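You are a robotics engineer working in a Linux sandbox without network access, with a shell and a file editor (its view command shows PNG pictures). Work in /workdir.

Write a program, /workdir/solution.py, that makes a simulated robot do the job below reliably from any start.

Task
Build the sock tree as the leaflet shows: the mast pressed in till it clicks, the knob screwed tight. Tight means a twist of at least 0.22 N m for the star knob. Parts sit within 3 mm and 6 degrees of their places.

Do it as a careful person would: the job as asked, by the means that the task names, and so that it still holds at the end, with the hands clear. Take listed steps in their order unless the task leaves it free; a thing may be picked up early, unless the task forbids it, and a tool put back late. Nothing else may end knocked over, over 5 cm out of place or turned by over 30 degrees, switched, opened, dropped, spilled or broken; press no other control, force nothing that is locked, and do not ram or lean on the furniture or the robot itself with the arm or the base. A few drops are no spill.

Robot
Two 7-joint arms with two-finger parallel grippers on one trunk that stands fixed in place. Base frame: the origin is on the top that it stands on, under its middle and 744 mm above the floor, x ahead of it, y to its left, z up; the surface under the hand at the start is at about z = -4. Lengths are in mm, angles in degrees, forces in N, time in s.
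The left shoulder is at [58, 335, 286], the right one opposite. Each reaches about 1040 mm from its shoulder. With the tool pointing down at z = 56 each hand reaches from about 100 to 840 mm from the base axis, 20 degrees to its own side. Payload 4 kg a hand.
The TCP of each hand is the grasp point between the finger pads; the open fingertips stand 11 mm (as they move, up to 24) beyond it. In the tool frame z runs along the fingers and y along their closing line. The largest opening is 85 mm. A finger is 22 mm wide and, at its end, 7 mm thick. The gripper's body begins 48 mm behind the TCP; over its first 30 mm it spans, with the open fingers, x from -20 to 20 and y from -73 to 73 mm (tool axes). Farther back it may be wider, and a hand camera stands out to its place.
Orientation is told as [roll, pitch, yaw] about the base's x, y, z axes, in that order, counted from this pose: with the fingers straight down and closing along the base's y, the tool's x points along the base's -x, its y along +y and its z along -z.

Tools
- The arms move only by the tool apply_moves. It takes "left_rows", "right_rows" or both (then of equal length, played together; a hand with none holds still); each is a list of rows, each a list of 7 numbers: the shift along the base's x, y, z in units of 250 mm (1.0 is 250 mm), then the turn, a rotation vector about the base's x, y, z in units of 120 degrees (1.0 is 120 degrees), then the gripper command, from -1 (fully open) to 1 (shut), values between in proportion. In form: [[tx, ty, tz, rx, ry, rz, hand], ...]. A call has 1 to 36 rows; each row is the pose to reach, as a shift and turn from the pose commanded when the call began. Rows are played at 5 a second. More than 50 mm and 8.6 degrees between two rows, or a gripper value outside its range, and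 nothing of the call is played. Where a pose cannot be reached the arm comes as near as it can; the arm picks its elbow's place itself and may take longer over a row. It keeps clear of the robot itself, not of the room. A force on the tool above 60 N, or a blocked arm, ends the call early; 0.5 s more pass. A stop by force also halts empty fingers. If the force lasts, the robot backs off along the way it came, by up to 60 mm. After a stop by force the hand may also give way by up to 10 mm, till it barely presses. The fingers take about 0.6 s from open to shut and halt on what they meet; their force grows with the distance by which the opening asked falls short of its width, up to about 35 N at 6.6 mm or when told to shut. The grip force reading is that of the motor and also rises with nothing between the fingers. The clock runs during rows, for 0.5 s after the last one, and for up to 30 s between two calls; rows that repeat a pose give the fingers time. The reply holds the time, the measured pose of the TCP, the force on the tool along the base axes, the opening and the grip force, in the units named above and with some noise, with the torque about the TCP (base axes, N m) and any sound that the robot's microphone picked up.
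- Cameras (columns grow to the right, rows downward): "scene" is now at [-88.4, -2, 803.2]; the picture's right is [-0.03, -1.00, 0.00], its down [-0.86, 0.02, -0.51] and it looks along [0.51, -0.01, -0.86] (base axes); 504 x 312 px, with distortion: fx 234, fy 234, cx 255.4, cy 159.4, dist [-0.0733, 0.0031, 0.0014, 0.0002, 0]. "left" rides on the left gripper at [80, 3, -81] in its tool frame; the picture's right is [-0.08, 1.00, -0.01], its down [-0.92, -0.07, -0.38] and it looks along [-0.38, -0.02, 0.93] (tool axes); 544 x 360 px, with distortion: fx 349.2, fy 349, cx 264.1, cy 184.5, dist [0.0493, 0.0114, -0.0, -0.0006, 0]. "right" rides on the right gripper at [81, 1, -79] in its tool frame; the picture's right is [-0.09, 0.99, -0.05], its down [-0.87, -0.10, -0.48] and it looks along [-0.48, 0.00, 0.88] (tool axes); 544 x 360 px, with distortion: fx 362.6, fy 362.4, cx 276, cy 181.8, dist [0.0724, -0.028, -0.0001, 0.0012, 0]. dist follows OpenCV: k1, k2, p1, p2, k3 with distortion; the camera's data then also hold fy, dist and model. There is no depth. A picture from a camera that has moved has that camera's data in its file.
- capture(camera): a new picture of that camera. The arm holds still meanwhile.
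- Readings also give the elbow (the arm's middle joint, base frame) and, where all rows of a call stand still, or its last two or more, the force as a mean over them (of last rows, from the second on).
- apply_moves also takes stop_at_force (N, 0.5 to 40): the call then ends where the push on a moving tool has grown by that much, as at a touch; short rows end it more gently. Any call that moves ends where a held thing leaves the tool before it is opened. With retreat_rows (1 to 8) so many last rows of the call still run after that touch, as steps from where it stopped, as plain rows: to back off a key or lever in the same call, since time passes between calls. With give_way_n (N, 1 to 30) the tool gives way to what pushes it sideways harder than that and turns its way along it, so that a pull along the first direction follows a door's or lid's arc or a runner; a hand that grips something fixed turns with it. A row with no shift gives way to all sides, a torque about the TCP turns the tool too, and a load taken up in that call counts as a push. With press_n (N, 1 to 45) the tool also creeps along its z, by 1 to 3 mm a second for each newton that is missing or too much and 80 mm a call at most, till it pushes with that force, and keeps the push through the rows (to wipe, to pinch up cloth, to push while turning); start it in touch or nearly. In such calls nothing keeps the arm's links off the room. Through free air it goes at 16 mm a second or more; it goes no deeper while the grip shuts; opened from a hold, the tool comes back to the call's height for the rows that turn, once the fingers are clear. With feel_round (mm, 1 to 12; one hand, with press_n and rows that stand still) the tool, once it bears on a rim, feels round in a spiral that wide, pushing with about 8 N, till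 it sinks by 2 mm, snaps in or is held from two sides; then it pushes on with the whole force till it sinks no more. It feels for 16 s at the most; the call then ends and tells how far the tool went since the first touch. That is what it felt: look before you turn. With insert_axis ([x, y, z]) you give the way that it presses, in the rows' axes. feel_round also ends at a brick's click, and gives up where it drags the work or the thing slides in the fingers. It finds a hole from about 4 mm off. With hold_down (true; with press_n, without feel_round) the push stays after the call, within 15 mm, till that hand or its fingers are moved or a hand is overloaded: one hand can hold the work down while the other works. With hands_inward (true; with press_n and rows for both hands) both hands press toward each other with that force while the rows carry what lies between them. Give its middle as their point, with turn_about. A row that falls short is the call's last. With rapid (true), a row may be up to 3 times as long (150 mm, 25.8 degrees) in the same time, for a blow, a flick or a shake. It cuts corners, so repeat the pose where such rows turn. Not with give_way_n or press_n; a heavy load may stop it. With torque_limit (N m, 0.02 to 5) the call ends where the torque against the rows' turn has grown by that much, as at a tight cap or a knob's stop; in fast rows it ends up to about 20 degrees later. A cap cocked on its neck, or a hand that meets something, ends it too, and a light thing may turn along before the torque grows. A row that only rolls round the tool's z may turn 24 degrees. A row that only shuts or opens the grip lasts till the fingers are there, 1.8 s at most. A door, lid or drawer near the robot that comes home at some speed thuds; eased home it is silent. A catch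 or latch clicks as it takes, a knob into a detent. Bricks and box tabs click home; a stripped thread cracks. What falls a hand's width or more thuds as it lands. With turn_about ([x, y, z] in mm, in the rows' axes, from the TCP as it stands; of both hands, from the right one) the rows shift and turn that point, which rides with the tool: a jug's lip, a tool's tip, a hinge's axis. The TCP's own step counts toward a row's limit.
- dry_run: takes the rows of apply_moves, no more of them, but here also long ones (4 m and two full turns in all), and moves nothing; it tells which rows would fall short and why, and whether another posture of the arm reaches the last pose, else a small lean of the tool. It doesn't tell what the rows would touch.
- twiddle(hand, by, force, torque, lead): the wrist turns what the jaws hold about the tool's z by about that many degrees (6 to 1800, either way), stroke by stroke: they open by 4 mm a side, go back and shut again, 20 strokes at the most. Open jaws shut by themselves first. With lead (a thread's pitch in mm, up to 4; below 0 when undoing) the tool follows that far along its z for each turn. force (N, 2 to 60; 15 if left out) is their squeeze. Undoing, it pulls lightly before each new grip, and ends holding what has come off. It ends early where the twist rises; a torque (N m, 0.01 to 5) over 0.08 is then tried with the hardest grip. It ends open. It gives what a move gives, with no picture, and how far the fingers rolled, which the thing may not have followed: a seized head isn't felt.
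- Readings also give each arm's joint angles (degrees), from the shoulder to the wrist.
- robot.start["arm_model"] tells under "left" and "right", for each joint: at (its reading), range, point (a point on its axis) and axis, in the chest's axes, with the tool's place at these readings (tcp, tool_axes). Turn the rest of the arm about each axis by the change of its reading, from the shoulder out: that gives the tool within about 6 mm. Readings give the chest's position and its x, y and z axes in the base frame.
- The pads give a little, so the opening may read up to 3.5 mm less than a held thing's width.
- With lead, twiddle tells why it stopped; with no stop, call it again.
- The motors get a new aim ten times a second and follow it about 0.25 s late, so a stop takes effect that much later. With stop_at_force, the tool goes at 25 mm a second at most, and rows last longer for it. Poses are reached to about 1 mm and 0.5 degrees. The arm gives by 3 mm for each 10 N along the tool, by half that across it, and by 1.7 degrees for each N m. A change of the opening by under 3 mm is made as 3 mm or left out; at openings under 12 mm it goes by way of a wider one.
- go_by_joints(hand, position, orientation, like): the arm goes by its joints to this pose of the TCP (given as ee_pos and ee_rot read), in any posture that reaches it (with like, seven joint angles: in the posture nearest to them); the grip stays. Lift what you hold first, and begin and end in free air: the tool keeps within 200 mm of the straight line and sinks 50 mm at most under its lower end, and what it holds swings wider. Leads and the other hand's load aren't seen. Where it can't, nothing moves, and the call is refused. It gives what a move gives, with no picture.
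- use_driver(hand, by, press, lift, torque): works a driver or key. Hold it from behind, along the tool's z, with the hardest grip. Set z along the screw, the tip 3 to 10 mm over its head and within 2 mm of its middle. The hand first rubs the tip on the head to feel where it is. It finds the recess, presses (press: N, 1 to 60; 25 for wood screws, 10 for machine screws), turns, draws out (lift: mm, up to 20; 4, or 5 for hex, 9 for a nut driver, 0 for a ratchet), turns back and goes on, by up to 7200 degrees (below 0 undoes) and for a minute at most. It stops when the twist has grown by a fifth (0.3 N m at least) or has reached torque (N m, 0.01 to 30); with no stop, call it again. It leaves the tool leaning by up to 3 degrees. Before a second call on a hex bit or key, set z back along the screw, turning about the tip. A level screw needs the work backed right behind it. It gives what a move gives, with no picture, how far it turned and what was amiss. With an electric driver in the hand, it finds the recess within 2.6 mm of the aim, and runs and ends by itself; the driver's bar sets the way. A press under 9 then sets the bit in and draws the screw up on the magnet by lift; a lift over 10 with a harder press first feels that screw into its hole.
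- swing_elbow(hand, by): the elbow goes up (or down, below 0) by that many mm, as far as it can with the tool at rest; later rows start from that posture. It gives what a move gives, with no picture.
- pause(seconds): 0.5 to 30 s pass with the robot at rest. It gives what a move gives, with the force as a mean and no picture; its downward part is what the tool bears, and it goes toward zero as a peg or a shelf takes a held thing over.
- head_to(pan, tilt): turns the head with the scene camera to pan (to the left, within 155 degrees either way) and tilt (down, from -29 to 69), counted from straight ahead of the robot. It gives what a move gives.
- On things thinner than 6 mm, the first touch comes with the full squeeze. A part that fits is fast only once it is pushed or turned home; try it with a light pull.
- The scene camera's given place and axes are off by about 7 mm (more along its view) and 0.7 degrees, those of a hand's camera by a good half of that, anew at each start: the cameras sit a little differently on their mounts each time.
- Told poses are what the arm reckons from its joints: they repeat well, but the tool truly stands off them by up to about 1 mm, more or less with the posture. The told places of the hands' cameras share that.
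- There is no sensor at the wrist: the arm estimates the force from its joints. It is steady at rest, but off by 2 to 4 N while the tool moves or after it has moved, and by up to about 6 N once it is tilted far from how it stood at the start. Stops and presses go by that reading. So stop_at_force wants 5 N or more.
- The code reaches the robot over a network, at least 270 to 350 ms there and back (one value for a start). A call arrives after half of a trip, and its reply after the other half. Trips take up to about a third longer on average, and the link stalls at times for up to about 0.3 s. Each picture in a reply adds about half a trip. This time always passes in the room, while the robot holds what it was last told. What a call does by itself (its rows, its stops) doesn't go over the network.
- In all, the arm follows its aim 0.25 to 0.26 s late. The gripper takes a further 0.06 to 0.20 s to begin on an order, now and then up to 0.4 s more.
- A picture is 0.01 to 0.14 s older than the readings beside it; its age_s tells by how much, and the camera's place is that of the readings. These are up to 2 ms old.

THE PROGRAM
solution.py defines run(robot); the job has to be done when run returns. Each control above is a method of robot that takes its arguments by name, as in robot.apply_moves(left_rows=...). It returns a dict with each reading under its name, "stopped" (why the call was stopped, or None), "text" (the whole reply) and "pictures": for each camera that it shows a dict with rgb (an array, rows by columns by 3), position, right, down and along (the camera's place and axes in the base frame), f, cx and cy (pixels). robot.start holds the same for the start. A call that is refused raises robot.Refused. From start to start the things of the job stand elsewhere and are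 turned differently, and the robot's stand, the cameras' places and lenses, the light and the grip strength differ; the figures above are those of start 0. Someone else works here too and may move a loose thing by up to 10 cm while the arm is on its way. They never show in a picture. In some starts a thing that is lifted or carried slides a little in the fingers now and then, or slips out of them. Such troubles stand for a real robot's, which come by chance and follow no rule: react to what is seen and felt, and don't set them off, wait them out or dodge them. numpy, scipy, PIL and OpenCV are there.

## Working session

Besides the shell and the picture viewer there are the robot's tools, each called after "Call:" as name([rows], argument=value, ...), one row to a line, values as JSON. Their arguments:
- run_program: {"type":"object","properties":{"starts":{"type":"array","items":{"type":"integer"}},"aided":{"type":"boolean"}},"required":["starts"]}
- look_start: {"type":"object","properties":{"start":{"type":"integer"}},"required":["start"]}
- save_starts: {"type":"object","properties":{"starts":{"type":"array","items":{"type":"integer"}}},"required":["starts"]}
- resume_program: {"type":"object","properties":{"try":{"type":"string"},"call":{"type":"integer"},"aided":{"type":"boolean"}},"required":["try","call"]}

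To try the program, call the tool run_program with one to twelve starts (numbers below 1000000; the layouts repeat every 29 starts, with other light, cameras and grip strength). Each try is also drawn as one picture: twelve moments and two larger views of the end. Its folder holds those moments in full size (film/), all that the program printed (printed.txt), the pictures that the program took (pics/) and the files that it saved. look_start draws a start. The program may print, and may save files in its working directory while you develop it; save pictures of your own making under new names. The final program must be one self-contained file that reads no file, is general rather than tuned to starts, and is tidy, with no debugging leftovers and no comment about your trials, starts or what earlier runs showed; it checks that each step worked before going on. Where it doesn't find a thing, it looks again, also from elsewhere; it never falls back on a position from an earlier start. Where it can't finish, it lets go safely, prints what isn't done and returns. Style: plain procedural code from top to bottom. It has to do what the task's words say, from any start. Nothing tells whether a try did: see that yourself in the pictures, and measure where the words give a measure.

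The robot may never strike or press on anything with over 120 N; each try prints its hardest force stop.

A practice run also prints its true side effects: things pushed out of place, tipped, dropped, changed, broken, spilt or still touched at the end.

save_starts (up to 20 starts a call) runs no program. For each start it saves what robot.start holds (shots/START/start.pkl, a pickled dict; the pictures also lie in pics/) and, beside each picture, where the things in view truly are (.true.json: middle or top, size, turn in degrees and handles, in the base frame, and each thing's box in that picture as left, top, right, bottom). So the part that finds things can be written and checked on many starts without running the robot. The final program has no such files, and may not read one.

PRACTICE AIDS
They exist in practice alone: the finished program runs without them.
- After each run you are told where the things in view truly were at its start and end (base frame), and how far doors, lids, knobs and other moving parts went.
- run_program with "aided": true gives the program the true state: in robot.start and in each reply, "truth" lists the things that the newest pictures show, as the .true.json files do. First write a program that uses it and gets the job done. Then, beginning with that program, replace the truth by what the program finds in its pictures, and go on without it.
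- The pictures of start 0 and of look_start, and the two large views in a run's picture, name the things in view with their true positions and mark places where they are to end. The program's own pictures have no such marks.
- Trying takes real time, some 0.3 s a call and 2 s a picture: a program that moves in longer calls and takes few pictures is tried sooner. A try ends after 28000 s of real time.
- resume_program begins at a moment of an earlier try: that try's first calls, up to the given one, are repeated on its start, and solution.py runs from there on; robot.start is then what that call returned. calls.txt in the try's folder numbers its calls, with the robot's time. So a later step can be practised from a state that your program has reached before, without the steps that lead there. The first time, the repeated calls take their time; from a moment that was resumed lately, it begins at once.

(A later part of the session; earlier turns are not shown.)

View /workdir/tmp/end035.png

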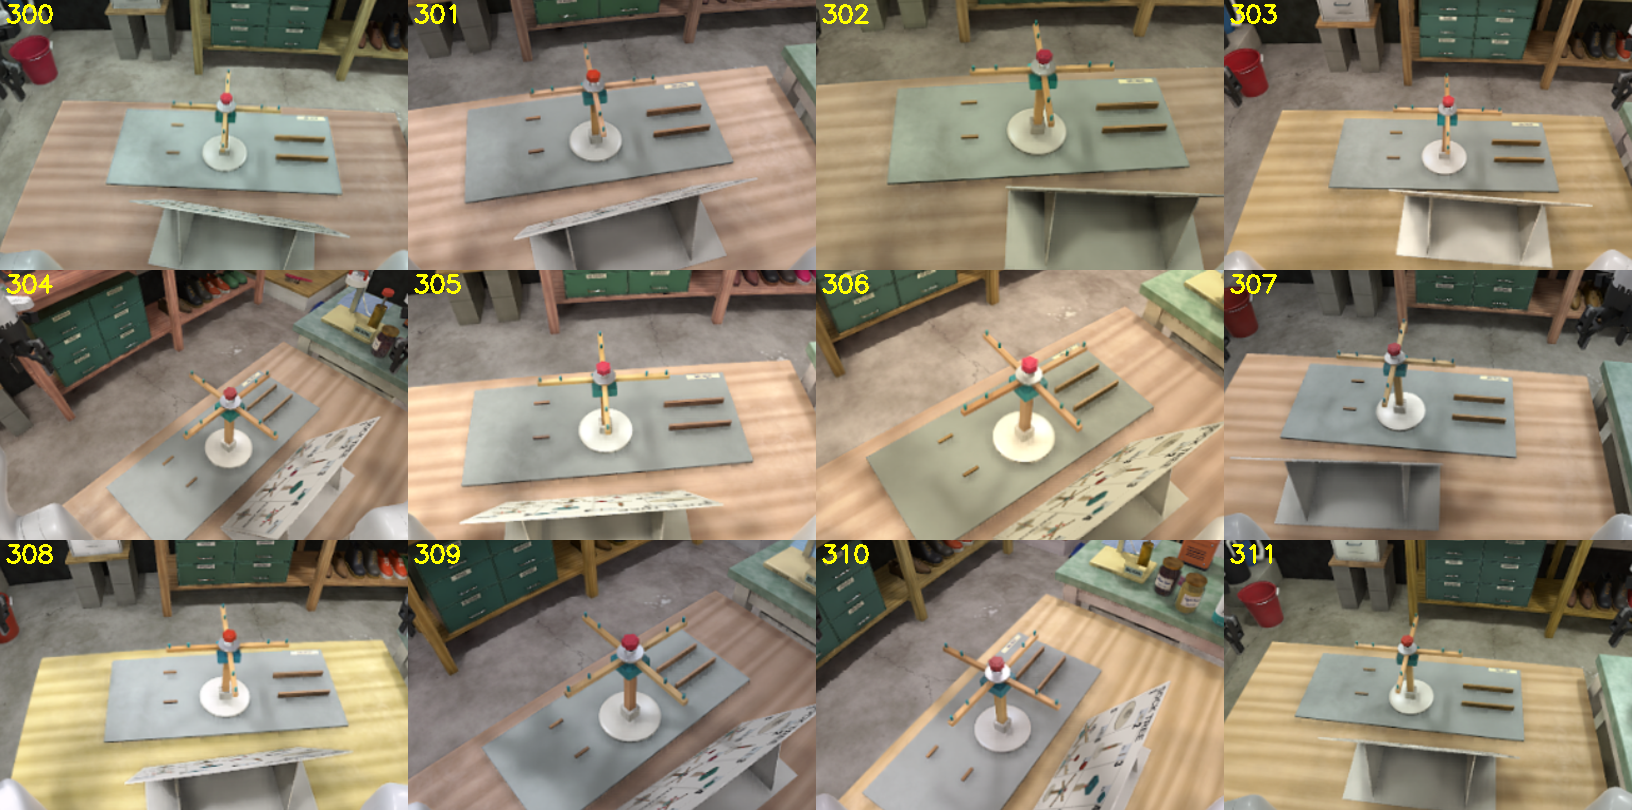

